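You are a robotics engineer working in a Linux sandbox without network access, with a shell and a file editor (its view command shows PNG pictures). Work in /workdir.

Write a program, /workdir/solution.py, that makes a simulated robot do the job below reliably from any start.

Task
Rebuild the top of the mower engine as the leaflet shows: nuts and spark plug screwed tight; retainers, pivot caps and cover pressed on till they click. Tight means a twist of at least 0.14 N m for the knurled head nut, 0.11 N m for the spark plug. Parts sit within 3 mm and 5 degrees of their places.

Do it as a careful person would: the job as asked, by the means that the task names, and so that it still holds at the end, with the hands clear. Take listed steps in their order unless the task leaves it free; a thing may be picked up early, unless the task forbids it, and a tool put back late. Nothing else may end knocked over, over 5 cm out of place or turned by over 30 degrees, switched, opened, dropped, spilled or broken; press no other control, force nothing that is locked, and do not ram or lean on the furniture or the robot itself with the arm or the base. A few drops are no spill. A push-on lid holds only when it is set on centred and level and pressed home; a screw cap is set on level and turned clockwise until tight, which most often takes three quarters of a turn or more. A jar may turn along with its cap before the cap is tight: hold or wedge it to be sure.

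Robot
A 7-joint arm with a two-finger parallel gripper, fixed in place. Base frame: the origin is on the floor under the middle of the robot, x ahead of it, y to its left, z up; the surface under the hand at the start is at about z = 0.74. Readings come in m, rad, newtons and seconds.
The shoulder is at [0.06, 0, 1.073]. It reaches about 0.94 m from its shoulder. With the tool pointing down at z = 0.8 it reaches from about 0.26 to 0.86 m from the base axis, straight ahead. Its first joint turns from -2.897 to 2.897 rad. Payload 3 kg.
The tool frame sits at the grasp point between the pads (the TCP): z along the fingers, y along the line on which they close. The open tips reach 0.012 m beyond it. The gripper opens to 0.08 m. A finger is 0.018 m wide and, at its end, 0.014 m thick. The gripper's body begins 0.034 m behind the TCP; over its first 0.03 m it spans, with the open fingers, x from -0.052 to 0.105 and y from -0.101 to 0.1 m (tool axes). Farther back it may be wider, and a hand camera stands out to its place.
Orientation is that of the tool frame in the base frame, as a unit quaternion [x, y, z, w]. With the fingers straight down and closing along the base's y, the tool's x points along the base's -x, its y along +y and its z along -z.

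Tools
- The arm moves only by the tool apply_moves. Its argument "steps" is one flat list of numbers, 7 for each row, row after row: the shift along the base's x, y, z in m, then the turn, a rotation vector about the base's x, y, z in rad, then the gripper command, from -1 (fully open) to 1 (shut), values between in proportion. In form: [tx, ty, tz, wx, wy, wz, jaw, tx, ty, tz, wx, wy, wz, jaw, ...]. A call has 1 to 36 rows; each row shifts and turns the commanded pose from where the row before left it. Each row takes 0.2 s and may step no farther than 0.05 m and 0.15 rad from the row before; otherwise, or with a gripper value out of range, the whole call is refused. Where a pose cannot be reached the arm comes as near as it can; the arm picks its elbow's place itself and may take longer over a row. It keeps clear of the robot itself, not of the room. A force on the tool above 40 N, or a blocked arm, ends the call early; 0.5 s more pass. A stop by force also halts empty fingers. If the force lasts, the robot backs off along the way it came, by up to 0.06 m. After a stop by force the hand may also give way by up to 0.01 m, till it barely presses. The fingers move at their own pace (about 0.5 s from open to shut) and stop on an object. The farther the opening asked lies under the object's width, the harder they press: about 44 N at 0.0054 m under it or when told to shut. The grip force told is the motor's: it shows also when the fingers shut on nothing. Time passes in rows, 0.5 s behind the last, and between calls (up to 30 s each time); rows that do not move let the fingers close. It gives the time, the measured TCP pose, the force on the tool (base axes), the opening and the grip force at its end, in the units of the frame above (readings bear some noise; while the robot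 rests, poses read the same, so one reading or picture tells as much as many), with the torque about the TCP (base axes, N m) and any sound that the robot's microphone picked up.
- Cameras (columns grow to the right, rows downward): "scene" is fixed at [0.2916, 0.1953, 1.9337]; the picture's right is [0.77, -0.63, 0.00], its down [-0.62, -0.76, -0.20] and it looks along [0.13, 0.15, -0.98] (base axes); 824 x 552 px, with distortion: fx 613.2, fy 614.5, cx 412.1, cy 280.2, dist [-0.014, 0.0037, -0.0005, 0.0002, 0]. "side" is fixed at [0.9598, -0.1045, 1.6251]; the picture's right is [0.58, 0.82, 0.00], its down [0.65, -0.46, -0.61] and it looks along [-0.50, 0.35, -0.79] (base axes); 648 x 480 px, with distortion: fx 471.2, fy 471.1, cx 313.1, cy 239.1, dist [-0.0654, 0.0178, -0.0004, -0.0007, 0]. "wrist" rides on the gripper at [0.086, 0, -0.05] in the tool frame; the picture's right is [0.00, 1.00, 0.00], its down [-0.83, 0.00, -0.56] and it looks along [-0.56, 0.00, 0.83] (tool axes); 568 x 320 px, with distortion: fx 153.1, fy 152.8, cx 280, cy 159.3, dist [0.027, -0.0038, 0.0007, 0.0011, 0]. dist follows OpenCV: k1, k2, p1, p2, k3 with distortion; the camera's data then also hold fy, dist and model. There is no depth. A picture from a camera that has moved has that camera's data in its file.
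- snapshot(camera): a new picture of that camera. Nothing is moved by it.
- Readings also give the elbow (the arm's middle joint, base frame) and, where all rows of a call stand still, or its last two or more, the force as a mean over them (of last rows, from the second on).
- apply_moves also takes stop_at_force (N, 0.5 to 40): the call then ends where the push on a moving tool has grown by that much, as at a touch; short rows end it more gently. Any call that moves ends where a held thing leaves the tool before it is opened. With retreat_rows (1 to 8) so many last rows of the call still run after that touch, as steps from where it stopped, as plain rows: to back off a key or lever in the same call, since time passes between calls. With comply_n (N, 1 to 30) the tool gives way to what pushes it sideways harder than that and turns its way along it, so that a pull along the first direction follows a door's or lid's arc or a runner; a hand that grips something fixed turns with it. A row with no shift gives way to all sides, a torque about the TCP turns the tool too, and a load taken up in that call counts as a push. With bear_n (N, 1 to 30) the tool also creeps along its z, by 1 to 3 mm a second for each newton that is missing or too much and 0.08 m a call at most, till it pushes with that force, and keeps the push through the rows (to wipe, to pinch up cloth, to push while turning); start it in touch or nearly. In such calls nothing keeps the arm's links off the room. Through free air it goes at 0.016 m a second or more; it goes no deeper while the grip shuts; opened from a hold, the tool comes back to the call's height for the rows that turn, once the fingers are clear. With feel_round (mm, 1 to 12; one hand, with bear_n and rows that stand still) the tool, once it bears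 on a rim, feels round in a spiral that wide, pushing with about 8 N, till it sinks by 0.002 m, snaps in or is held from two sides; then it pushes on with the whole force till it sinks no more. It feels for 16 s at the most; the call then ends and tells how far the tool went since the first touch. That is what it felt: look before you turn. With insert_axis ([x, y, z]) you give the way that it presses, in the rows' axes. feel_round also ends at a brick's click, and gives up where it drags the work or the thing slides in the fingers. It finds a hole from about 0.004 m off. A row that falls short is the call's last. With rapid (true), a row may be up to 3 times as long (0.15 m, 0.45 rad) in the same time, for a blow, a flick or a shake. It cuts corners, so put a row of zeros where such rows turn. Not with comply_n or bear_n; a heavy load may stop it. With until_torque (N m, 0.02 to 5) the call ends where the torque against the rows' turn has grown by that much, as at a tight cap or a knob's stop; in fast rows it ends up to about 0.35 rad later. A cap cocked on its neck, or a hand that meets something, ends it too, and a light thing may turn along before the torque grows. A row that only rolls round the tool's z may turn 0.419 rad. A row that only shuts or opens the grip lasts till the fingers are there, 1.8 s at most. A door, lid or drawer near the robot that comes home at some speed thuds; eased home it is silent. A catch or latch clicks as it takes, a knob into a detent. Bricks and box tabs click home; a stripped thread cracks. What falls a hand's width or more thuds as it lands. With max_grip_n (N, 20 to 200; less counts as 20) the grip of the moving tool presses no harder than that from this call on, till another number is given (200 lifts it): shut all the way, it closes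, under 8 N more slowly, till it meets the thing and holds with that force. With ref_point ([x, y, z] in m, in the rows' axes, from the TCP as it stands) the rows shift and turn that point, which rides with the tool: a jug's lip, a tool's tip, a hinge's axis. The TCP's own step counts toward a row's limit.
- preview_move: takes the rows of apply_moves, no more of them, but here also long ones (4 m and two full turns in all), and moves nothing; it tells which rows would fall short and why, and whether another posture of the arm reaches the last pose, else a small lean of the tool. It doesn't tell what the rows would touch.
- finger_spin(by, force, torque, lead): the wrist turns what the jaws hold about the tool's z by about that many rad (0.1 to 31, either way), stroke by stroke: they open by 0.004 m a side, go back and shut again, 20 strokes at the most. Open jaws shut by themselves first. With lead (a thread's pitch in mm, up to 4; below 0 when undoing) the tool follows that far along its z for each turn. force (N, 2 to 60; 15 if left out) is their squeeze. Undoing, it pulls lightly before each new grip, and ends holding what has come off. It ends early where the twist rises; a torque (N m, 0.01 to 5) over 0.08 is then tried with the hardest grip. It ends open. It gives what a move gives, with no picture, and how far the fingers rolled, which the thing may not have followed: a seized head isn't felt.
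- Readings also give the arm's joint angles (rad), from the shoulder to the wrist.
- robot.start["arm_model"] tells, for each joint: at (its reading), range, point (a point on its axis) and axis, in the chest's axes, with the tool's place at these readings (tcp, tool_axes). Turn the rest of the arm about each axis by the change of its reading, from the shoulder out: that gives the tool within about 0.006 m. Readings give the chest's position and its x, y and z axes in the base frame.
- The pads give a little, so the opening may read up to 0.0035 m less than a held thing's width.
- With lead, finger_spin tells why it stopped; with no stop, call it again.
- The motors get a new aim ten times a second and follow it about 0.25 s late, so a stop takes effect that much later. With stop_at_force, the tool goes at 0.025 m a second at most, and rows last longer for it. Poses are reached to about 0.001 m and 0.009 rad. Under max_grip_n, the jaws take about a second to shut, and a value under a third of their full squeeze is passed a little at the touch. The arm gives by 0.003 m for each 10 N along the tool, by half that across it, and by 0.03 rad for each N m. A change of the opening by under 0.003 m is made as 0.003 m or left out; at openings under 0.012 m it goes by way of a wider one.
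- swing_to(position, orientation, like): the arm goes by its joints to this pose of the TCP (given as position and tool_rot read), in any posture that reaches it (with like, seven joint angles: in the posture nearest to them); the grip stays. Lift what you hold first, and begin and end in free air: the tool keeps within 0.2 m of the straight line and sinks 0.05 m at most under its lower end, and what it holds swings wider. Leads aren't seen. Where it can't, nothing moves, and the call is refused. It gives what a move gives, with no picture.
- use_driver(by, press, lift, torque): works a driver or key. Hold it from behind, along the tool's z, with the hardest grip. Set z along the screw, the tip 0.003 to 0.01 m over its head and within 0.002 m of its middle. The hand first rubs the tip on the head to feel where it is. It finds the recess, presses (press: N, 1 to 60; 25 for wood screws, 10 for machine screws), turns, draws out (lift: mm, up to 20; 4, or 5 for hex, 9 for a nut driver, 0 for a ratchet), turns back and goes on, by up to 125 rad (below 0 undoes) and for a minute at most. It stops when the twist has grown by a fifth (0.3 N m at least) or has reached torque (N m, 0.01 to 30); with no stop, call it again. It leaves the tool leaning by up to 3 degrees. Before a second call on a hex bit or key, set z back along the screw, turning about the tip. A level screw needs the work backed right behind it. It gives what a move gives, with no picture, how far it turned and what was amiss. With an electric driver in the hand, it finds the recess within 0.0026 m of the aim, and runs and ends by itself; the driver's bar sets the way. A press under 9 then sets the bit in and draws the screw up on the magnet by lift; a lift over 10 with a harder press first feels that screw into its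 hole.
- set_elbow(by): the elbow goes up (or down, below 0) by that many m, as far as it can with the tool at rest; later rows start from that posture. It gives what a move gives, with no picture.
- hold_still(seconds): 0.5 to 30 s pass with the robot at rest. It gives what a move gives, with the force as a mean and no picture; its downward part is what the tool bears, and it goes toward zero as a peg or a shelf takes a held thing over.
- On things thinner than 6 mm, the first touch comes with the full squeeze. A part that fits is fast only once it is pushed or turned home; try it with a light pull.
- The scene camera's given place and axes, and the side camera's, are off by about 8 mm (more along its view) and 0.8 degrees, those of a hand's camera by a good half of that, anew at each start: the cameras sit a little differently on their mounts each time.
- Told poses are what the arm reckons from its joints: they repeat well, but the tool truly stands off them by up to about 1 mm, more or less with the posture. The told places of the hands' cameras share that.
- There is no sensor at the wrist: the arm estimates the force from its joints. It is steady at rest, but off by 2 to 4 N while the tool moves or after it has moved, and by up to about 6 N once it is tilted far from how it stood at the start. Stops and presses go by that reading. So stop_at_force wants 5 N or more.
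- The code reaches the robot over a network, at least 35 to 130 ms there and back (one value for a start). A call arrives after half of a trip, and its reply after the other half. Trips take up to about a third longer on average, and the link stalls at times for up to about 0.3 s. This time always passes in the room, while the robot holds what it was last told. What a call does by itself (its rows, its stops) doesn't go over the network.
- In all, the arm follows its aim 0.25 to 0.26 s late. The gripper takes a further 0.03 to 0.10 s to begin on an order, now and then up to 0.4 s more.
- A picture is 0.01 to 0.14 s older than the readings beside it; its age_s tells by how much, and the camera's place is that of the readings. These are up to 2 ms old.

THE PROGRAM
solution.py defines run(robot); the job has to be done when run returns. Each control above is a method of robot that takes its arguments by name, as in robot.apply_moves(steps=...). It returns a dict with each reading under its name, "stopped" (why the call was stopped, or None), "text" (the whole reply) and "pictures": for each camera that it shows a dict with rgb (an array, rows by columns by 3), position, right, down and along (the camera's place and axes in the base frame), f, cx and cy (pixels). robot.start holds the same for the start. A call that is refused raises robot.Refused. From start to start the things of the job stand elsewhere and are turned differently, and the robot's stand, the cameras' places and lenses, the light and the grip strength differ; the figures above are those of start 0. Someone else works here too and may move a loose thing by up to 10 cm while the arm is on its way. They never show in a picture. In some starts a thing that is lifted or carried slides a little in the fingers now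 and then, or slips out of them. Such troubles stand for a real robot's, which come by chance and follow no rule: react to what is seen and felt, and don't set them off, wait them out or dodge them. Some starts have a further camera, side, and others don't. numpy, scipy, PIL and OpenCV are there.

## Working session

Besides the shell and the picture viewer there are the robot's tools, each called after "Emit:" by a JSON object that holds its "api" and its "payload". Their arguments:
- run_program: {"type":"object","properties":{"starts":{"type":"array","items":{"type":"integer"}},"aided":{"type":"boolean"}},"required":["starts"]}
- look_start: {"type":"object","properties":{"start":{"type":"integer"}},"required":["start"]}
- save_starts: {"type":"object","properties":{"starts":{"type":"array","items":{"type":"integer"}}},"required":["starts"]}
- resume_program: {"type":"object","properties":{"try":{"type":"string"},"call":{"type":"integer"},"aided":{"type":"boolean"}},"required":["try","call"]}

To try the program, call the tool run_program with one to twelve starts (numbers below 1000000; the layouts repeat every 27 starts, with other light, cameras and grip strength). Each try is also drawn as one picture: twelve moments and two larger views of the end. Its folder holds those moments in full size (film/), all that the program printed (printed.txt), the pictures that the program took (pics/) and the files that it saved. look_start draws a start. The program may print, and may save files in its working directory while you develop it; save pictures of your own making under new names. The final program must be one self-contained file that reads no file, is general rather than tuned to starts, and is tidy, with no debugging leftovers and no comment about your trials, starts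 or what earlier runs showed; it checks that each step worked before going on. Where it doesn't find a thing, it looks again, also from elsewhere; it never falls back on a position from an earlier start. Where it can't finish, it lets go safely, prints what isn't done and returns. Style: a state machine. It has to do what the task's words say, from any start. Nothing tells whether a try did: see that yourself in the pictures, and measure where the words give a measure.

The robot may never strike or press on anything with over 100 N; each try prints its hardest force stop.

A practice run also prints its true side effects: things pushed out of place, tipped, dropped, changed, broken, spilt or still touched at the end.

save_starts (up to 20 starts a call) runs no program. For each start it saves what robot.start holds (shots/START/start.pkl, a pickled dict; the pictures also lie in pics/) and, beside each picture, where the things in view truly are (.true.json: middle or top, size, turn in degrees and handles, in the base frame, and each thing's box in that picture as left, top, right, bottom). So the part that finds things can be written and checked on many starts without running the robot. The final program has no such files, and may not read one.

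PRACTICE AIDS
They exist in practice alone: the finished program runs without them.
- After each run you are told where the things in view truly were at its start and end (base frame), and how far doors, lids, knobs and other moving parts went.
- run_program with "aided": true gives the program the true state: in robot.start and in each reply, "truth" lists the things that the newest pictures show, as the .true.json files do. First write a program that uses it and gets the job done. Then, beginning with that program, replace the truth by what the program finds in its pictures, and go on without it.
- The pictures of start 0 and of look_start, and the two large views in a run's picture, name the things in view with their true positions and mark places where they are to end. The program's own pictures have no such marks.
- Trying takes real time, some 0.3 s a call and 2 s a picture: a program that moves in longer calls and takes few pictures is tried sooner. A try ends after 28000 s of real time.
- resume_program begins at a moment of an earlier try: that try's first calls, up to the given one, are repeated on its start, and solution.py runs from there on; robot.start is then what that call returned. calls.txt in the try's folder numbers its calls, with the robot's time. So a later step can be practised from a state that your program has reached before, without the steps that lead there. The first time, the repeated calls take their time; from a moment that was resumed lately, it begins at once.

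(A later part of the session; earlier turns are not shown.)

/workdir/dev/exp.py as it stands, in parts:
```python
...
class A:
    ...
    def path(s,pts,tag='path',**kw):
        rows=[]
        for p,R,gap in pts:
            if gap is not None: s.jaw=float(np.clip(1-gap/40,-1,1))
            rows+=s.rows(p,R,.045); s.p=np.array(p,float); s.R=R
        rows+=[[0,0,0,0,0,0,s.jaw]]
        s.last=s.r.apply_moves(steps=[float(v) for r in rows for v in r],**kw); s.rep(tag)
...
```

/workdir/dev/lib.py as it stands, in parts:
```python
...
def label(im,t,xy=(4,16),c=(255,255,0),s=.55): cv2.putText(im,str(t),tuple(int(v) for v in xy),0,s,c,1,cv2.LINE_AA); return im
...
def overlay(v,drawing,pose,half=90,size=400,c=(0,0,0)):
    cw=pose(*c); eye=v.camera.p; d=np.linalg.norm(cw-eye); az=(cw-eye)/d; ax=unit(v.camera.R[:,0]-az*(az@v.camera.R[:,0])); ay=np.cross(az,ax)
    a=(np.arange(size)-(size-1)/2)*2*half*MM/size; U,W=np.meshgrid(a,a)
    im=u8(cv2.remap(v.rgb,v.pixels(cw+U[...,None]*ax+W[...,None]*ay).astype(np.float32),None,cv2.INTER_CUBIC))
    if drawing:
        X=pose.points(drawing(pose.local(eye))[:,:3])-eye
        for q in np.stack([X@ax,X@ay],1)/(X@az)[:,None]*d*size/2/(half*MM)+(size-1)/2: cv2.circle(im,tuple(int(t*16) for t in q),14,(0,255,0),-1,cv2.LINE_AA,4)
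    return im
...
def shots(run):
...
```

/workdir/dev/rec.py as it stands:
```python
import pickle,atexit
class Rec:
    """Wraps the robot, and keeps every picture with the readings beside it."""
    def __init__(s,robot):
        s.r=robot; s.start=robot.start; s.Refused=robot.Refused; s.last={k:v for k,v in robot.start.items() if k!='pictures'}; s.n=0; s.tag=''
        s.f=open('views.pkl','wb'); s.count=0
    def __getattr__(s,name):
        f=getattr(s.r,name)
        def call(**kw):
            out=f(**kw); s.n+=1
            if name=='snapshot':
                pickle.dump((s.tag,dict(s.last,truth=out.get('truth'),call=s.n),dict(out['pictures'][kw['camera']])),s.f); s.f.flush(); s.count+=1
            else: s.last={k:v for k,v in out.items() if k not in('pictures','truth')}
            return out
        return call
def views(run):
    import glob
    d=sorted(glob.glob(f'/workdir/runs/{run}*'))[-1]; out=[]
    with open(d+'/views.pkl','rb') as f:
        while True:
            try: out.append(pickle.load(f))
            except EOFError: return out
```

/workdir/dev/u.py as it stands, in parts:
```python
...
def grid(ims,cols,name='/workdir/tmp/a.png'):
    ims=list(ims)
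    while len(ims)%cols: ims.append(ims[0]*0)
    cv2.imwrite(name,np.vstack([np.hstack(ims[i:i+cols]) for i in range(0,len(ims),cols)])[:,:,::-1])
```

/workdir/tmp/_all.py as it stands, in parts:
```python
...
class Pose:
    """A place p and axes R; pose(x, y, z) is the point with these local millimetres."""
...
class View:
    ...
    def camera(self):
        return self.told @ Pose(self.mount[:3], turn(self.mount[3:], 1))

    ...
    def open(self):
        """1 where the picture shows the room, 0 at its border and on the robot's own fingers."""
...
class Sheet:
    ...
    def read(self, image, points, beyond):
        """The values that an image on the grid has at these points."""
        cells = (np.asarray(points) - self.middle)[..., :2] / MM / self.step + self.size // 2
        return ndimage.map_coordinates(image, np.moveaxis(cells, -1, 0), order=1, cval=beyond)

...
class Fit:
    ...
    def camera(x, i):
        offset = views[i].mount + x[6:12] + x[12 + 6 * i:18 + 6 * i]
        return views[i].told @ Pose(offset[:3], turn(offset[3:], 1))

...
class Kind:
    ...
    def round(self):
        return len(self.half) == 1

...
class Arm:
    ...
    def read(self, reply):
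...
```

Emit:
{"api": "run_program", "payload": {"starts": [0,3,9,13], "aided": true}}

```text
start 0: the program ran to its end; ended at 221 s after 111 calls; force stops 0; side effects: none; picture: runs/068_start0/film.png
truly, at the start (base frame, m): copper head gasket middle [0.352, 0.639, 0.755], turned -45.0 degrees; cylinder head middle [0.282, 0.479, 0.78], turned 61.0 degrees; push rod middle [0.792, 0.309, 0.808], turned -55.0 degrees; valve spring middle [0.792, 0.112, 0.75], turned -63.0 degrees; rocker arm middle [0.493, 0.662, 0.745], turned -95.0 degrees; push rod middle [0.821, 0.265, 0.808], turned -55.0 degrees; valve spring middle [0.622, 0.263, 0.75], turned -72.0 degrees; rocker arm middle [0.112, 0.561, 0.745], turned -97.0 degrees; knurled head nut middle [0.645, 0.06, 0.749], turned 83.0 degrees; knurled head nut middle [0.571, 0.204, 0.749], turned 74.0 degrees; knurled head nut middle [0.703, 0.12, 0.749], turned -41.0 degrees; knurled head nut middle [0.389, 0.279, 0.749], turned 146.0 degrees; spark plug middle [0.472, 0.281, 0.75], turned -160.0 degrees; spring retainer middle [0.594, 0.497, 0.744], turned -80.0 degrees; spring retainer middle [0.773, 0.195, 0.744], turned 91.0 degrees; red pivot cap middle [0.69, 0.368, 0.748], turned 101.0 degrees
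truly, at the end (base frame, m): copper head gasket middle [0.352, 0.639, 0.755], turned -45.0 degrees; cylinder head middle [0.282, 0.479, 0.78], turned 61.0 degrees; push rod middle [0.792, 0.309, 0.808], turned -55.0 degrees; valve spring middle [0.792, 0.112, 0.75], turned -63.0 degrees; rocker arm middle [0.493, 0.662, 0.745], turned -95.0 degrees; push rod middle [0.821, 0.265, 0.808], turned -55.0 degrees; valve spring middle [0.622, 0.263, 0.75], turned -72.0 degrees; rocker arm middle [0.112, 0.561, 0.745], turned -97.0 degrees; knurled head nut middle [0.645, 0.06, 0.749], turned 83.0 degrees; knurled head nut middle [0.571, 0.204, 0.749], turned 74.0 degrees; knurled head nut middle [0.703, 0.12, 0.749], turned -41.0 degrees; knurled head nut middle [0.389, 0.279, 0.749], turned 146.0 degrees; spark plug middle [0.472, 0.281, 0.75], turned -160.0 degrees; spring retainer middle [0.222, 0.6, 0.744], turned -44.0 degrees; spring retainer middle [0.644, 0.211, 0.75], turned -10.0 degrees; red pivot cap middle [0.69, 0.368, 0.748], turned 101.0 degrees

start 3: the program ran to its end; ended at 271 s after 136 calls; force stops 0; side effects: none; picture: runs/068_start3/film.png
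truly, at the start (base frame, m): copper head gasket middle [0.325, 0.631, 0.755], turned -38.0 degrees; cylinder head middle [0.169, 0.53, 0.78], turned 110.0 degrees; push rod middle [0.677, 0.316, 0.808], turned -46.0 degrees; valve spring middle [0.6, 0.103, 0.75], turned 57.0 degrees; rocker arm middle [0.244, 0.834, 0.745], turned 172.0 degrees; push rod middle [0.712, 0.277, 0.808], turned -46.0 degrees; valve spring middle [0.673, 0.481, 0.75], turned -108.0 degrees; rocker arm middle [0.407, 0.706, 0.745], turned 1.0 degrees; knurled head nut middle [0.539, 0.266, 0.749], turned -26.0 degrees; knurled head nut middle [0.514, 0.223, 0.749], turned 132.0 degrees; knurled head nut middle [0.703, -0.018, 0.749], turned 86.0 degrees; knurled head nut middle [0.553, 0.21, 0.749], turned 41.0 degrees; spark plug middle [0.45, 0.205, 0.75], turned -124.0 degrees; spring retainer middle [0.557, 0.576, 0.744], turned 118.0 degrees; spring retainer middle [0.755, 0.442, 0.744], turned 97.0 degrees; red pivot cap middle [0.589, 0.148, 0.748], turned 51.0 degrees
truly, at the end (base frame, m): copper head gasket middle [0.325, 0.631, 0.755], turned -38.0 degrees; cylinder head middle [0.169, 0.53, 0.78], turned 110.0 degrees; push rod middle [0.677, 0.316, 0.808], turned -46.0 degrees; valve spring middle [0.6, 0.103, 0.75], turned 57.0 degrees; rocker arm middle [0.244, 0.834, 0.745], turned 172.0 degrees; push rod middle [0.712, 0.277, 0.808], turned -46.0 degrees; valve spring middle [0.673, 0.481, 0.75], turned -108.0 degrees; rocker arm middle [0.407, 0.706, 0.745], turned 1.0 degrees; knurled head nut middle [0.539, 0.266, 0.749], turned -26.0 degrees; knurled head nut middle [0.514, 0.223, 0.749], turned 132.0 degrees; knurled head nut middle [0.703, -0.018, 0.749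], turned 86.0 degrees; knurled head nut middle [0.553, 0.21, 0.749], turned 41.0 degrees; spark plug middle [0.45, 0.205, 0.75], turned -124.0 degrees; spring retainer middle [0.557, 0.576, 0.744], turned 118.0 degrees; spring retainer middle [0.681, 0.108, 0.75], turned -176.0 degrees; red pivot cap middle [0.589, 0.148, 0.748], turned 51.0 degrees

start 9: the program ran to its end; ended at 434 s after 210 calls; force stops 0; side effects: none; picture: runs/068_start9/film.png
truly, at the start (base frame, m): copper head gasket middle [0.533, 0.176, 0.755], turned -79.0 degrees; cylinder head middle [0.364, 0.159, 0.78], turned -87.0 degrees; push rod middle [0.546, -0.356, 0.808], turned -89.0 degrees; valve spring middle [0.485, -0.241, 0.75], turned -3.0 degrees; rocker arm middle [0.649, 0.096, 0.745], turned -96.0 degrees; push rod middle [0.546, -0.409, 0.808], turned -89.0 degrees; valve spring middle [0.389, -0.338, 0.75], turned 164.0 degrees; rocker arm middle [0.583, 0.465, 0.745], turned 134.0 degrees; knurled head nut middle [0.339, -0.302, 0.749], turned -1.0 degrees; knurled head nut middle [0.36, -0.153, 0.749], turned -87.0 degrees; knurled head nut middle [0.4, -0.421, 0.749], turned 173.0 degrees; knurled head nut middle [0.361, -0.473, 0.749], turned -94.0 degrees; spark plug middle [0.426, -0.294, 0.75], turned 140.0 degrees; spring retainer middle [0.645, -0.373, 0.744], turned 100.0 degrees; spring retainer middle [0.463, -0.428, 0.744], turned -1.0 degrees; red pivot cap middle [0.343, -0.072, 0.748], turned -42.0 degrees
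truly, at the end (base frame, m): copper head gasket middle [0.533, 0.176, 0.755], turned -79.0 degrees; cylinder head middle [0.364, 0.159, 0.78], turned -87.0 degrees; push rod middle [0.546, -0.356, 0.808], turned -89.0 degrees; valve spring middle [0.485, -0.241, 0.75], turned -3.0 degrees; rocker arm middle [0.649, 0.096, 0.745], turned -96.0 degrees; push rod middle [0.546, -0.409, 0.808], turned -89.0 degrees; valve spring middle [0.389, -0.338, 0.75], turned 164.0 degrees; rocker arm middle [0.583, 0.465, 0.745], turned 134.0 degrees; knurled head nut middle [0.339, -0.302, 0.749], turned -1.0 degrees; knurled head nut middle [0.36, -0.153, 0.749], turned -87.0 degrees; knurled head nut middle [0.4, -0.421, 0.749], turned 173.0 degrees; knurled head nut middle [0.361, -0.473, 0.749], turned -94.0 degrees; spark plug middle [0.426, -0.294, 0.75], turned 140.0 degrees; spring retainer middle [0.335, 0.57, 0.744], turned 114.0 degrees; spring retainer middle [0.445, 0.468, 0.744], turned -138.0 degrees; red pivot cap middle [0.343, -0.072, 0.748], turned -42.0 degrees

start 13: the program ran to its end; ended at 431 s after 223 calls; force stops 0; side effects: eng retainer1 on the floor; picture: runs/068_start13/film.png
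truly, at the start (base frame, m): copper head gasket middle [0.263, 0.72, 0.755], turned -49.0 degrees; cylinder head middle [0.153, 0.607, 0.78], turned -26.0 degrees; push rod middle [0.636, 0.371, 0.808], turned -47.0 degrees; valve spring middle [0.47, 0.314, 0.75], turned -127.0 degrees; rocker arm middle [0.076, 0.741, 0.745], turned -16.0 degrees; push rod middle [0.67, 0.332, 0.808], turned -47.0 degrees; valve spring middle [0.821, 0.383, 0.75], turned 122.0 degrees; rocker arm middle [0.174, 0.816, 0.745], turned -79.0 degrees; knurled head nut middle [0.53, 0.282, 0.749], turned 120.0 degrees; knurled head nut middle [0.689, 0.49, 0.749], turned 116.0 degrees; knurled head nut middle [0.563, 0.197, 0.749], turned 101.0 degrees; knurled head nut middle [0.605, 0.217, 0.749], turned 160.0 degrees; spark plug middle [0.485, 0.203, 0.75], turned -35.0 degrees; spring retainer middle [0.672, 0.11, 0.744], turned 113.0 degrees; spring retainer middle [0.608, 0.567, 0.744], turned -69.0 degrees; red pivot cap middle [0.355, 0.317, 0.748], turned 80.0 degrees
truly, at the end (base frame, m): copper head gasket middle [0.263, 0.72, 0.755], turned -49.0 degrees; cylinder head middle [0.153, 0.607, 0.78], turned -26.0 degrees; push rod middle [0.636, 0.371, 0.808], turned -47.0 degrees; valve spring middle [0.47, 0.314, 0.75], turned -127.0 degrees; rocker arm middle [0.076, 0.741, 0.745], turned -16.0 degrees; push rod middle [0.67, 0.332, 0.808], turned -47.0 degrees; valve spring middle [0.821, 0.383, 0.75], turned 122.0 degrees; rocker arm middle [0.174, 0.816, 0.745], turned -79.0 degrees; knurled head nut middle [0.53, 0.282, 0.749], turned 120.0 degrees; knurled head nut middle [0.689, 0.49, 0.749], turned 116.0 degrees; knurled head nut middle [0.563, 0.197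, 0.749], turned 101.0 degrees; knurled head nut middle [0.605, 0.217, 0.749], turned 160.0 degrees; spark plug middle [0.485, 0.203, 0.75], turned -35.0 degrees; spring retainer middle [0.639, 0.103, 0.744], turned -117.0 degrees; spring retainer middle [1.283, 0.362, 0.004], turned -117.0 degrees; red pivot cap middle [0.355, 0.317, 0.748], turned 80.0 degrees
```

```bash
cd /workdir && mv tmp/hook.py tmp/hook_retainer.py; for d in runs/068_*; do echo $d; grep "TRUTH\|TROUBLE\|height\|NOPICK\|examine\|closing" $d/notes.txt | cut -c1-150; done
```

```text
runs/068_start0
[72 v17 t134] height z=40.0
[73 v17 t139] TROUBLE the load slipped out of the fingers
[89 v18 t167] height z=40.0
[109 v21 t215] examine retainer rating=0.11 at=(40.7,-116.7,-160.0)
[109 v21 t215] TROUBLE the retainer is not where it was
[110 v21 t219] NOPICK retainer
runs/068_start13
[80 v19 t149] examine retainer rating=0.78 at=(497.1,-84.9,-160.0)
[94 v23 t174] examine retainer rating=0.90 at=(497.2,-85.2,-160.0)
[104 v24 t191] height z=40.0
[123 v27 t232] examine retainer rating=0.92 at=(472.9,-92.4,-160.0)
[123 v27 t232] TRUTH retainer seen tilt 0 [('spring retainer', 0, 0.7)]
[136 v28 t257] height z=40.0
[142 v28 t272] TROUBLE the load slipped out of the fingers
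[159 v29 t309] height z=50.0
[178 v32 t346] examine retainer rating=0.64 at=(509.9,-101.7,-160.0)
[186 v34 t363] examine retainer rating=0.37 at=(667.8,-163.2,-160.0)
[186 v34 t363] TRUTH retainer seen tilt 90 [('spring retainer', 90, 0.4)]
[219 v38 t428] examine retainer rating=0.87 at=(479.1,-113.8,-160.0)
[219 v38 t428] TRUTH retainer seen tilt 0 [('spring retainer', 0, 1.3)]
runs/068_start3
[75 v16 t141] height z=40.0
[95 v19 t187] examine retainer rating=1.00 at=(402.7,-90.0,-160.0)
[95 v19 t187] TRUTH retainer seen tilt 0 [('spring retainer', 180, 1.5)]
[106 v20 t205] height z=40.0
[125 v23 t247] examine retainer rating=0.15 at=(158.0,-161.5,-160.0)
[133 v25 t265] examine retainer rating=0.36 at=(668.0,-168.8,-160.0)
[133 v25 t265] TROUBLE the retainer is not where it was
[134 v25 t268] NOPICK retainer
runs/068_start9
[76 v16 t142] height z=40.0
[95 v19 t187] examine retainer rating=0.89 at=(-527.1,-36.6,-160.0)
[95 v19 t187] TRUTH retainer seen tilt 0 [('spring retainer', 180, 0.7)]
[106 v20 t210] height z=40.0
[125 v23 t258] examine retainer rating=0.78 at=(-622.3,-144.9,-160.0)
[125 v23 t258] TRUTH retainer seen tilt 0 [('spring retainer', 0, 0.1)]
[135 v24 t281] height z=50.0
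[152 v27 t318] examine retainer rating=0.20 at=(-579.8,238.4,-160.0)
[160 v29 t336] examine retainer rating=0.65 at=(-509.6,-50.7,-160.0)
[168 v31 t354] examine retainer rating=0.15 at=(-565.2,186.7,-160.0)
[168 v31 t354] TRUTH retainer seen tilt 90 [('spring retainer', 90, 0.6)]
[205 v36 t430] examine retainer rating=0.90 at=(-518.6,-36.9,-160.0)
[205 v36 t430] TRUTH retainer seen tilt 0 [('spring retainer', 0, 1.0)]
```

```bash
cd /workdir; ls tmp/hook.py 2>&1; cat > tmp/s7.py <<'EOF'
import sys; sys.path.insert(0,'/workdir/dev')
from lib import *
for d in sorted(glob.glob('/workdir/runs/06[0-7]_*')):
    if not os.path.exists(d+'/notes.txt'): continue
    N=open(d+'/notes.txt').read()
    if 'search retainer' not in N: continue
    try: V=shots(os.path.basename(d))
    except Exception as e: print(d,e); continue
    last=None; seq=[]
    for i,v in enumerate(V):
        t=sorted((x.get('tilt',0),round(x['centre'][2],3)) for x in (v.truth or []) if 'retainer' in x['name'] and x.get('tilt',0)>20)
        if t and t!=last: seq.append((i,t)); last=t
    print(os.path.basename(d),seq[:8])
EOF
python tmp/s7.py; cat > tmp/s8.py <<'EOF'
import sys; sys.path.insert(0,'/workdir/dev')
from lib import *
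ims=[]
for run,idx in (('068_start3',(17,18,19,20)),('068_start9',(17,18,19,20)),('068_start13',(24,25,26,27)),('068_start0',(19,)),('068_start3',(21,))):
    V=shots(run)
    for i in idx:
        v=V[i]; T=[x for x in v.truth if 'retainer' in x['name']]
        if not T: continue
        x=min(T,key=lambda x:np.linalg.norm(np.array(x['centre'])-v.camera.p))
        ims.append(label(overlay(v,None,Pose(x['centre']),22,240),f"{run[-7:]} v{i} t{x.get('tilt',0)}",s=.45))
grid(ims,4)
EOF
python tmp/s8.py
```

```text
ls: cannot access 'tmp/hook.py': No such file or directory
061_start85 []
061_start86 [(32, [(180, 0.744)]), (64, [(180, 0.993)]), (65, [(180, 0.959)])]
061_start93 []
065_start108 []
065_start86 []
065_start93 []
065_start95 []
067_start124 []
067_start129 [(71, [(180, 0.744)]), (79, [(180, 0.996)]), (80, [(180, 0.744)]), (84, [(180, 0.996)]), (85, [(180, 0.995)]), (86, [(180, 0.959)])]
067_start130 [(73, [(90, 0.75)]), (287, [(90, 1.001)]), (288, [(92, 1.002)]), (289, [(90, 0.946)])]
067_start86 []
067_start95 []
```

View /workdir/tmp/a.png

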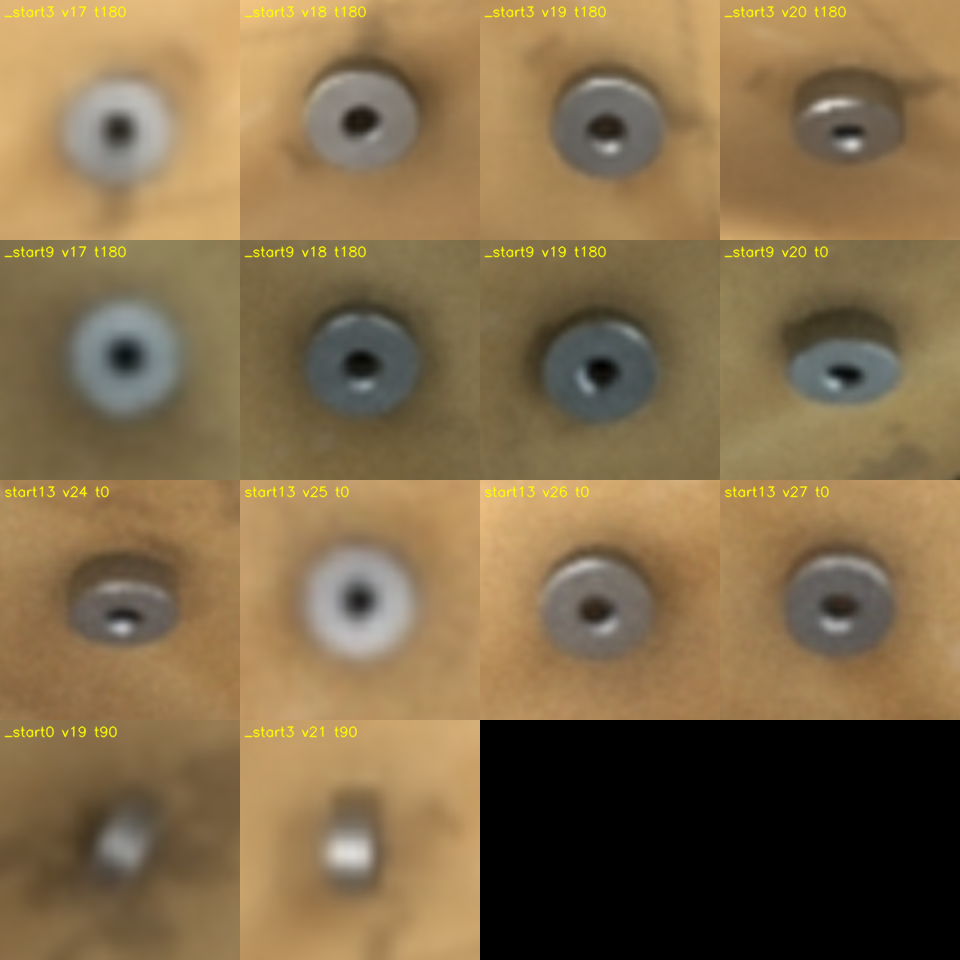

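```bash
cd /workdir; ls src; wc -l src/*; cat src/j_skills.py
```

```text
a_base.py
b_kin.py
c_view.py
d_fit.py
e_parts.py
f_find.py
g_arm.py
h_plan.py
i_bench.py
ik_gasket.py
j_skills.py
jr_rods.py
k_job.py
   117 src/a_base.py
   153 src/b_kin.py
   166 src/c_view.py
   187 src/d_fit.py
   220 src/e_parts.py
   236 src/f_find.py
   137 src/g_arm.py
   258 src/h_plan.py
   487 src/i_bench.py
   265 src/ik_gasket.py
   398 src/j_skills.py
   172 src/jr_rods.py
   198 src/k_job.py
  2994 total
# ------------------------------------------------------------------------------------------------
# Mounting the parts
# ------------------------------------------------------------------------------------------------

@dataclass(eq=False)
class Step:
    kind: Kind
    place: tuple        # of the part's origin, in the frame of the head or else of the deck
    turns: tuple        # yaws that it may have there; for round parts, the tool's bearings
    lift: float         # how far above its place it is lined up
    opening: float      # of the fingers when they let go
    sweep: float = 0.0  # degrees by which the tool turns it clockwise at one go
    frame: Pose = None  # for a place that is not on the engine

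    @property
    def on_head(self):
        return self.kind not in (GASKET, HEAD, NUT)


HEAD_TOP = 35.5
TIGHT = 0.22        # N m: more than nuts and plug need, less than the pads slip at
NUT_TURNS, PLUG_TURNS = 6.3, 4.2
STEPS = [Step(GASKET, (0, 0, 1.5), (0,), 60, 10), Step(HEAD, (0, 0, HEAD_TOP), (0,), 52, 76),
         Step(NUT, (-48, 33, HEAD_TOP), (218, 38), 34, 24, 98),
         Step(NUT, (48, -33, HEAD_TOP), (220, 190, 250, 160, 280), 34, 24, 165),
         Step(NUT, (48, 33, HEAD_TOP), (240, 60), 34, 24, 98),
         Step(NUT, (-48, -33, HEAD_TOP), (220, 190, 250, 160, 280), 34, 24, 165),
         Step(PLUG, (0, PLUG_Y, -12), (140, 155, 125, 70, 85, 55, 110, 170, 40, 95, 185, 200, 25, 10, 215, -5),
              36, 30, 35),
         *[Step(SPRING, (x, 0, 0), (90 - 45 * np.sign(x), 270 - 45 * np.sign(x)), 56, 24) for x in SIDES],
         *[Step(RETAINER, (x, 0, 20), (90 - 45 * np.sign(x), 270 - 45 * np.sign(x)), 36, 24) for x in SIDES],
         *[Step(ROD, (x, ROD_Y, 30.5 - ROD_LENGTH), (90, 270), 150, 12) for x in SIDES],
         *[Step(ROCKER, (x, POST_Y, 30.5), (0, 180), 30, 19) for x in SIDES],
         *[Step(CAP, (x, POST_Y, 34.2), (180, 0), 26, 20) for x in SIDES],
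         Step(COVER, (0, 26.8, 0), (0, 180), 64, 80)]


class Fitter(Scooper):
    """Knows how each kind of part is mounted, fastened and checked."""
    turned = 0.0  # DEVONLY

    def __init__(self, robot):
        super().__init__(robot)
        self.fast = False       # whether the part of the present step is known to hold
        self.turned = 0.0       # the turns that it has been given

    def base(self, step):
        if step.frame or not step.on_head:
            return step.frame or self.deck
        heads = [thing.pose for thing in self.mounted if thing.kind is HEAD]
        return heads[0] if heads else self.deck.raised(HEAD_TOP)

    def tool_at(self, step, load, yaw):
        """The tool pose that has the load in its place."""
        place, held = self.base(step).moved(*step.place, yaw), load.pose.inverse()
        if step.kind.round or step.kind in (ROD, PLUG):
            place = place.moved(yaw=-bearing(held.R))
        return place @ held

    def retreat(self, step, tool):
        """Where the tool draws back to after it has let go."""
        if step.kind is GASKET:
            return tool.shifted(self.deck.R @ [-18, -18, 0] * MM)
        return tool @ at(z=-32 if step.kind is PLUG else -50)

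    def plan_mount(self, step, load, gap):
        """(yaw, spot above the place) from which the load can be mounted, or None."""
        planner = self.planner
        slanted = step.kind in (PLUG, ROD) and abs(load.pose.R[2, 2]) < 0.7
        near = () if slanted or step.frame else self.mounted + self.all_of(BLOCK)
        axis = self.base(step)(*step.place)
        tops = {self.tool_at(step, load, yaw * DEG).raised(step.lift): yaw * DEG for yaw in step.turns}

        def suits(top, joints):
            down = top.raised(-step.lift + 4 * (step.kind is PLUG))
            path = [down.spun(-share * step.sweep * DEG, axis) for share in np.linspace(0, 1, 5)]
            path.append(self.retreat(step, path[-1]))
            return planner.passes(top, joints, path, step.opening, near) is not None

        spot = planner.first(list(tops), gap, load, suits)
        return spot and (tops[spot.pose], spot)

    def usable(self, step):
        """A test of whether a grasp lets the hand mount the part."""
        known = {}

        def test(grasp):
            load = Thing(step.kind, grasp.held.inverse())
            key = tuple(np.round(self.tool_at(step, load, 0).points(100 * np.eye(3)), 4).flat)
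            if key not in known:
                known[key] = self.plan_mount(step, load, grasp.width)
            return known[key]

        return test

    def measure_head(self):
        """The head has some play on its studs, so its holes are measured once it is screwed down."""
        head, = self.all_of(HEAD)
        views = [view for yaw in (0, 180) if (view := self.view_of(head.pose(0, 20), 170, -30, (yaw,)))]
        if views:
            freedom = (0.001, 0.001, 0, 0, 0, 0.01)
            found = fit(views, head_holes_drawing, self.deck.raised(HEAD_TOP), freedom, (3, 2, 1.5))
            note("head", n=len(views), match=found.match, seen=found.seen, at=self.deck.local(found.pose.p), yaw=wrap(found.pose.yaw - self.deck.yaw) / DEG)
            if found.match > 0.55:
                head.pose = found.pose

    def measure_load(self, view):
        """Sees whether the load has slid down between the fingers."""
        load, pose, freedom = self.load, view.hand @ self.load.pose, (0.0003, 0.0003, 0.002, 0, 0, 0)
        held, *slid = (fit([view], load.kind.drawing, pose.raised(-slide), freedom, (3, 2, 1.5))
                       for slide in range(0, 13, 3))
        found = max(slid, key=lambda found: found.match)
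        note("load", load.kind.name, held=held.match, match=found.match, seen=found.seen, slide=(pose.p - found.pose.p)[2] / MM)
        if found.match > max(held.match + 0.15, 0.45) and found.pose.p[2] < pose.p[2] - 1.5 * MM:
            load.pose = view.hand.inverse() @ pose.raised((found.pose.p - pose.p)[2] / MM)

    def measure_rod(self, view, least):
        """Finds the held rod's tip; the rod stands partly off the pads' middle, partly it leans."""
        pose = view.hand @ self.load.pose
        across = unit(view.hand.R[:, 1] * [1, 1, 0])
        poses = [pose.shifted((x * np.cross(across, UP) + y * across) * MM)
                 for x in np.arange(-14.4, 14.5, 0.8) for y in np.arange(-2.4, 2.5, 0.8)]
        eye = pose.local(view.camera.p)
        beyond = flanks(0, 0, 3, -22, -6, eye, 6)
        score = contrast(view, poses, rod_tip_drawing(eye)) - contrast(view, poses, beyond) / 2
        found = max((fit([view], rod_tip_drawing, poses[k], ROUND, (1.5, 1.5)) for k in np.argsort(-score)[:8]),
                    key=lambda found: found.match)
        note("rod tip", match=found.match, seen=found.seen, shift=(found.pose.p - pose.p) @ view.hand.R / MM)
        if found.match > least and found.seen > 0.7:
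            lean = turn(np.cross(found.pose.p - pose.p, UP), 0.5 / (ROD_LENGTH * MM))
            self.load.pose = view.hand.inverse() @ Pose(found.pose.p, lean @ pose.R)

    def line_up(self, step):
        """Brings the load above its place and measures both; returns the tool's pose at the place."""
        plan = self.plan_mount(step, self.load, self.arm.gap)
        if plan is None:
            raise Trouble(f"the {step.kind.name} cannot be brought to its place")
        yaw, spot = plan
        self.travel(spot)
        if step.kind is GASKET:
            self.measure_held_gasket()
            return self.tool_at(step, self.load, yaw)
        view = self.arm.look()
        if step.kind is ROD:
            self.measure_rod(view, 0.9 if step.frame else 0.5)
        else:
            self.measure_load(view)
        return self.tool_at(step, self.load, yaw)

    def lower(self, goal, careful, newtons=6.0):
        """Lowers the load till it rests, slowly from a height (mm) on; returns how high it rests."""
        arm = self.arm
        arm.settle(goal.raised(self.above(goal)), 15)
        for _ in range(3):
            height = self.above(goal)
            arm.touch(goal.raised(-5), newtons, careful + 8)
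            note("lower", above=self.above(goal), off=goal.local(arm.pose.p)[:2], force=arm.force)
            if arm.dropped:
                raise Trouble(f"the {self.load.kind.name} slipped out of the fingers")
            if self.above(goal) < 2.5 or height - self.above(goal) < 1.5:
                break
        return self.above(goal)

    def feel_in(self, newtons, **options):
        """Feels round for the hole or the pin that the load has missed; True if it clicked home."""
        note("feel")
        return self.arm.press(newtons, feel_round=3, **options)

    def is_fast(self):
        """Tries the load with a light pull."""
        arm = self.arm
        start = arm.aim
        before = arm.pose.p[2]
        arm.follow([start.raised(3)], 1)
        risen = (arm.pose.p[2] - before) / MM
        note("pull", risen=risen, force=arm.force)
        arm.follow([start], 1)
        return risen < 1.5

    def leave(self, step, pose=None):
        """Lets go of the mounted load and draws back."""
        thing = self.let_go(step.opening)
        thing.pose = pose or Pose(self.base(step)(*step.place), thing.pose.level().R)
        self.mounted.append(thing)
        self.arm.glide(self.retreat(step, self.arm.pose), step=12)
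        return thing

    # Parts that are only set in place

    def peck(self, goal, rim, depth, spacing):
        """Tries places round the goal till the load passes a rim and goes down to depth (mm above it)."""
        arm = self.arm
        for shift in np.vstack([ring(0, 0, 0, k * spacing, count) for k, count in enumerate((1, 6, 10, 14))]):
            there = goal.shifted(self.deck.R @ shift * MM)
            arm.settle(there.raised(np.clip(self.above(goal) + 4, rim + 4, rim + 16)), 15)
            if not arm.touch(there.raised(depth), 5) or self.above(goal) < depth + 6:
                return
            note("peck", shift=shift, above=self.above(goal), force=arm.force)
            if arm.dropped:
                raise Trouble(f"the {self.load.kind.name} slipped out of the fingers")
        raise Trouble(f"the {self.load.kind.name} does not go down into its place")

    def mount_gasket(self, step):
        arm = self.arm
        self.peck(self.line_up(step), 44, 18, 1.2)
        thing = self.let_go(step.opening)
        thing.pose = self.deck.moved(*step.place)
        self.mounted.append(thing)
        arm.glide(self.retreat(step, arm.aim), step=4)

    def mount_head(self, step):
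        goal = self.line_up(step)
        if self.lower(goal, 48, 9) > 12:
            self.feel_in(10)
            self.arm.touch(self.arm.aim.raised(-self.above(goal) - 4), 9)
        if self.above(goal) > 12:
            raise Trouble("the head does not go down over the studs")
        self.leave(step, self.deck.moved(*step.place))

    def mount_spring(self, step):
        goal = self.line_up(step)
        if self.lower(goal, 34) > 12:
            raise Trouble("the spring does not go over the valve")
        self.leave(step)

    def mount_rod(self, step):
        goal = self.line_up(step)
        if self.lower(goal, ROD_LENGTH - 30.5 + 8) > 90:
            self.feel_in(6, insert_axis=[0.0, 0.0, -1.0])
            self.arm.touch(self.arm.aim.raised(-self.above(goal) - 4), 6)
        if self.above(goal) > 55:
            slid = max(self.above(goal) - (ROD_LENGTH - 30.5), 0) % 10
            self.load.pose = self.load.pose.moved(z=-slid)
            raise Trouble("the push rod does not go into its hole")
        self.leave(step)

    def mount_rocker(self, step):
        goal = self.line_up(step)
        if self.lower(goal, 20) > 3.5:
            self.feel_in(6)
        if self.above(goal) > 3.5:
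            raise Trouble("the rocker does not go over its post")
        self.leave(step)

    # Parts that click home

    def mount_push_fit(self, step):
        arm, name = self.arm, step.kind.name
        goal = self.line_up(step)
        height = self.lower(goal, {RETAINER: 14, CAP: 17, COVER: 58}[step.kind], 7)
        clicked = arm.snapped
        if height > 3.5:
            clicked |= self.feel_in(10)
        if self.above(goal) > 4.5 or apart(arm.pose.p, goal.p) > 4.5 and not clicked:
            raise Trouble(f"the {name} does not go on")
        clicked = clicked or arm.press(24) or arm.press(30)
        note("pressed", above=self.above(goal), clicked=clicked, force=arm.force)
        arm.follow([arm.aim.raised(arm.force[2] / 2.5)], 3)
        arm.aim = arm.pose
        if not clicked and not self.is_fast():
            raise Trouble(f"the {name} does not click home")
        self.fast = True
        self.leave(step)

    def fasten_push_fit(self, step, thing):
        """Presses a part home with the finger tips, after it has got away from between them."""
        arm, top = self.arm, max(high[2] for _, high, _ in step.kind.boxes)
        home = Pose(thing.pose(z=top + 12), pointing(self.base(step).yaw + step.turns[0] * DEG))
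        self.come_down_on(home.raised(16), 9)
        arm.touch(home, 7)
        if self.above(home) > 3.5 or not (arm.press(24) or arm.press(30) or self.above(home) < 0.8):
            raise Trouble(f"the {step.kind.name} does not click home")
        arm.glide(arm.aim.raised(50), step=12)

    # Parts that are screwed

    def start_thread(self, step):
        """Turns the load clockwise under a light push till its thread has caught."""
        arm, axis, self.turned = self.arm, self.base(step)(*step.place), 0.0
        for _ in range(3):
            start = arm.aim
            arm.follow([start.raised(-1).spun(-share * step.sweep * DEG, axis) for share in np.linspace(0, 1, 4)])
            arm.follow([arm.aim.raised(1)])
            if self.is_fast():
                return
            arm.follow([start.raised(2).spun(-share * step.sweep * DEG, axis) for share in np.linspace(1, 0, 4)])
            arm.touch(start.raised(-4), 5)
        raise Trouble(f"the {step.kind.name}'s thread does not catch")

    def screw(self, start, sweep, opening, turns, most):
        """Turns a part clockwise, hold after hold, by most turns at the most; True once it is tight.

        The torque reading is noisy, so it counts only when the part has had about the turns that
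        its thread takes, and only if it passes TIGHT in several strokes.
        """
        arm, stalls = self.arm, []
        self.come_down_on(start, opening)
        for _ in range(int(most * 2 * np.pi / sweep)):
            arm.grip(arm.SHUT)
            start = arm.centred(start)
            held = arm.gap > 8
            arm.send(arm.rolls(start, -sweep, arm.SHUT), until_torque=TIGHT)
            if not held or arm.gap < 8 or (arm.stopped and not arm.stalled):
                raise Trouble("the fingers lost their hold while screwing")
            start = arm.centred(start)
            gone = wrap(bearing(start.R) - bearing(arm.pose.R) - sweep / 2) + sweep / 2
            stalls.append(arm.stalled and (2 if gone < 45 * DEG else 1))
            self.turned += sweep / (2 * np.pi)
            note("stall", len(stalls), turned=self.turned, gone=gone / DEG, gap=arm.gap, twist=arm.twist) if arm.stalled else None
            arm.grip(opening)
            if (self.turned > turns and sum(stalls[-4:]) >= 7
                    or self.turned > turns + 1.5 and np.count_nonzero(stalls[-5:]) >= 3):
                return True
            if not arm.send([(start.spun(-gone), opening)] + arm.rolls(start.spun(-gone), gone, opening)):
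                raise Trouble("the fingers met something while screwing")
            arm.learn()
        return False

    def come_down_on(self, tool, opening):
        """Brings the open fingers round a part on the engine."""
        arm = self.arm
        if np.linalg.norm(arm.pose.p - tool.p) > 16 * MM:
            spot = self.planner.first([tool.raised(55)], opening)
            if spot is None:
                raise Trouble("a part on the engine cannot be reached from above")
            self.travel(spot, opening)
        arm.opening = opening
        arm.settle(tool.raised(max(self.above(tool), 0)))
        if self.above(tool) > 2 and arm.touch(tool, 8, 30):
            raise Trouble("the fingers met something on their way down to the engine")
        arm.settle(tool)

    def mount_nut(self, step):
        goal = self.line_up(step)
        if not 4 < self.lower(goal, 13, 5) < 15:
            raise Trouble("the nut does not meet its stud")
        self.start_thread(step)
        self.let_go(step.opening)
        self.mounted.append(Thing(NUT, Pose(self.deck(*step.place), turn(UP, bearing(goal.R)))))

    def fasten_nut(self, step, nut):
        start = Pose(nut.pose(z=25), pointing(nut.pose.yaw))
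        if not self.screw(start, step.sweep * DEG, step.opening, NUT_TURNS, 11):
            raise Trouble("the nut does not come tight")
        self.arm.glide(self.arm.aim.raised(50), step=12)

    def mount_plug(self, step):
        goal = self.line_up(step)
        if self.lower(goal, 20, 5) > 8:
            self.feel_in(8, insert_axis=[0.0, 0.0, -1.0])
        if self.above(goal) > 8:
            raise Trouble("the spark plug does not go into its hole")
        self.start_thread(step)
        self.leave(step)

    def fasten_plug(self, step, plug):
        """Runs the plug down by its insulator and tightens it by its hexagon, between the valves."""
        planner, sweep = self.planner, 80 * DEG
        tops = [Pose(plug.pose(z=106), pointing(self.base(step).yaw + yaw * DEG)) for yaw in (130, 310)]
        spot = planner.first(tops, 30, suits=lambda top, joints: planner.passes(
            top, joints, [top.raised(-69), top.raised(-69).spun(-sweep)], 30, self.mounted) is not None)
        if spot is None:
            raise Trouble("the spark plug cannot be reached from above")
        self.travel(spot, 22)
        self.screw(Pose(plug.pose(z=51), spot.pose.R), sweep, 20, PLUG_TURNS, 2.7 - self.turned)
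        if not self.screw(Pose(plug.pose(z=37), spot.pose.R), sweep, 29, PLUG_TURNS, 5.5):
            raise Trouble("the spark plug does not come tight")
        self.arm.glide(self.arm.aim.raised(60), step=12)

    def mount(self, step):
        skills = {GASKET: self.mount_gasket, HEAD: self.mount_head, NUT: self.mount_nut, PLUG: self.mount_plug,
                  SPRING: self.mount_spring, ROD: self.mount_rod, ROCKER: self.mount_rocker}
        skills.get(step.kind, self.mount_push_fit)(step)

    def fasten(self, step):
        skills = {NUT: self.fasten_nut, PLUG: self.fasten_plug, RETAINER: self.fasten_push_fit,
                  CAP: self.fasten_push_fit, COVER: self.fasten_push_fit}
        if step.kind in skills and not self.fast:
            skills[step.kind](step, self.mounted[-1])
        self.fast = True

    def inspect(self, step):
        """Looks, from several sides if need be, whether the last part is at its place."""
        thing, arm = self.mounted[-1], self.arm
        drawing = rod_top_drawing if step.kind is ROD else step.kind.drawing
        freedom = ROUND if step.kind.round else FLAT
        target = thing.pose(z=ROD_LENGTH * (step.kind is ROD))
        for yaw in (90, 270, 0, 180) if step.kind in (GASKET, HEAD) or not self.fast else (None, 90, 270, 0):
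            view = arm.look() if yaw is None else self.view_from(
                [arm.viewpoint(target, self.deck.yaw + (yaw + more) * DEG, 0, 175) for more in (0, -30, 30)])
            for height in () if view is None else (0,) if self.fast else (0, 3, 6, 9):
                found = fit([view], drawing, thing.pose.raised(height), freedom, (4, 3, 2, 1.5))
                note("inspect", step.kind.name, yaw, height, match=found.match, seen=found.seen, at=thing.pose.local(found.pose.p), turn=wrap(found.pose.yaw - thing.pose.yaw) / DEG, share=colour_share(view, thing))
                if found.match > 0.55 and apart(found.pose.p, thing.pose.p) < 3.5:
                    return True
        return False
```

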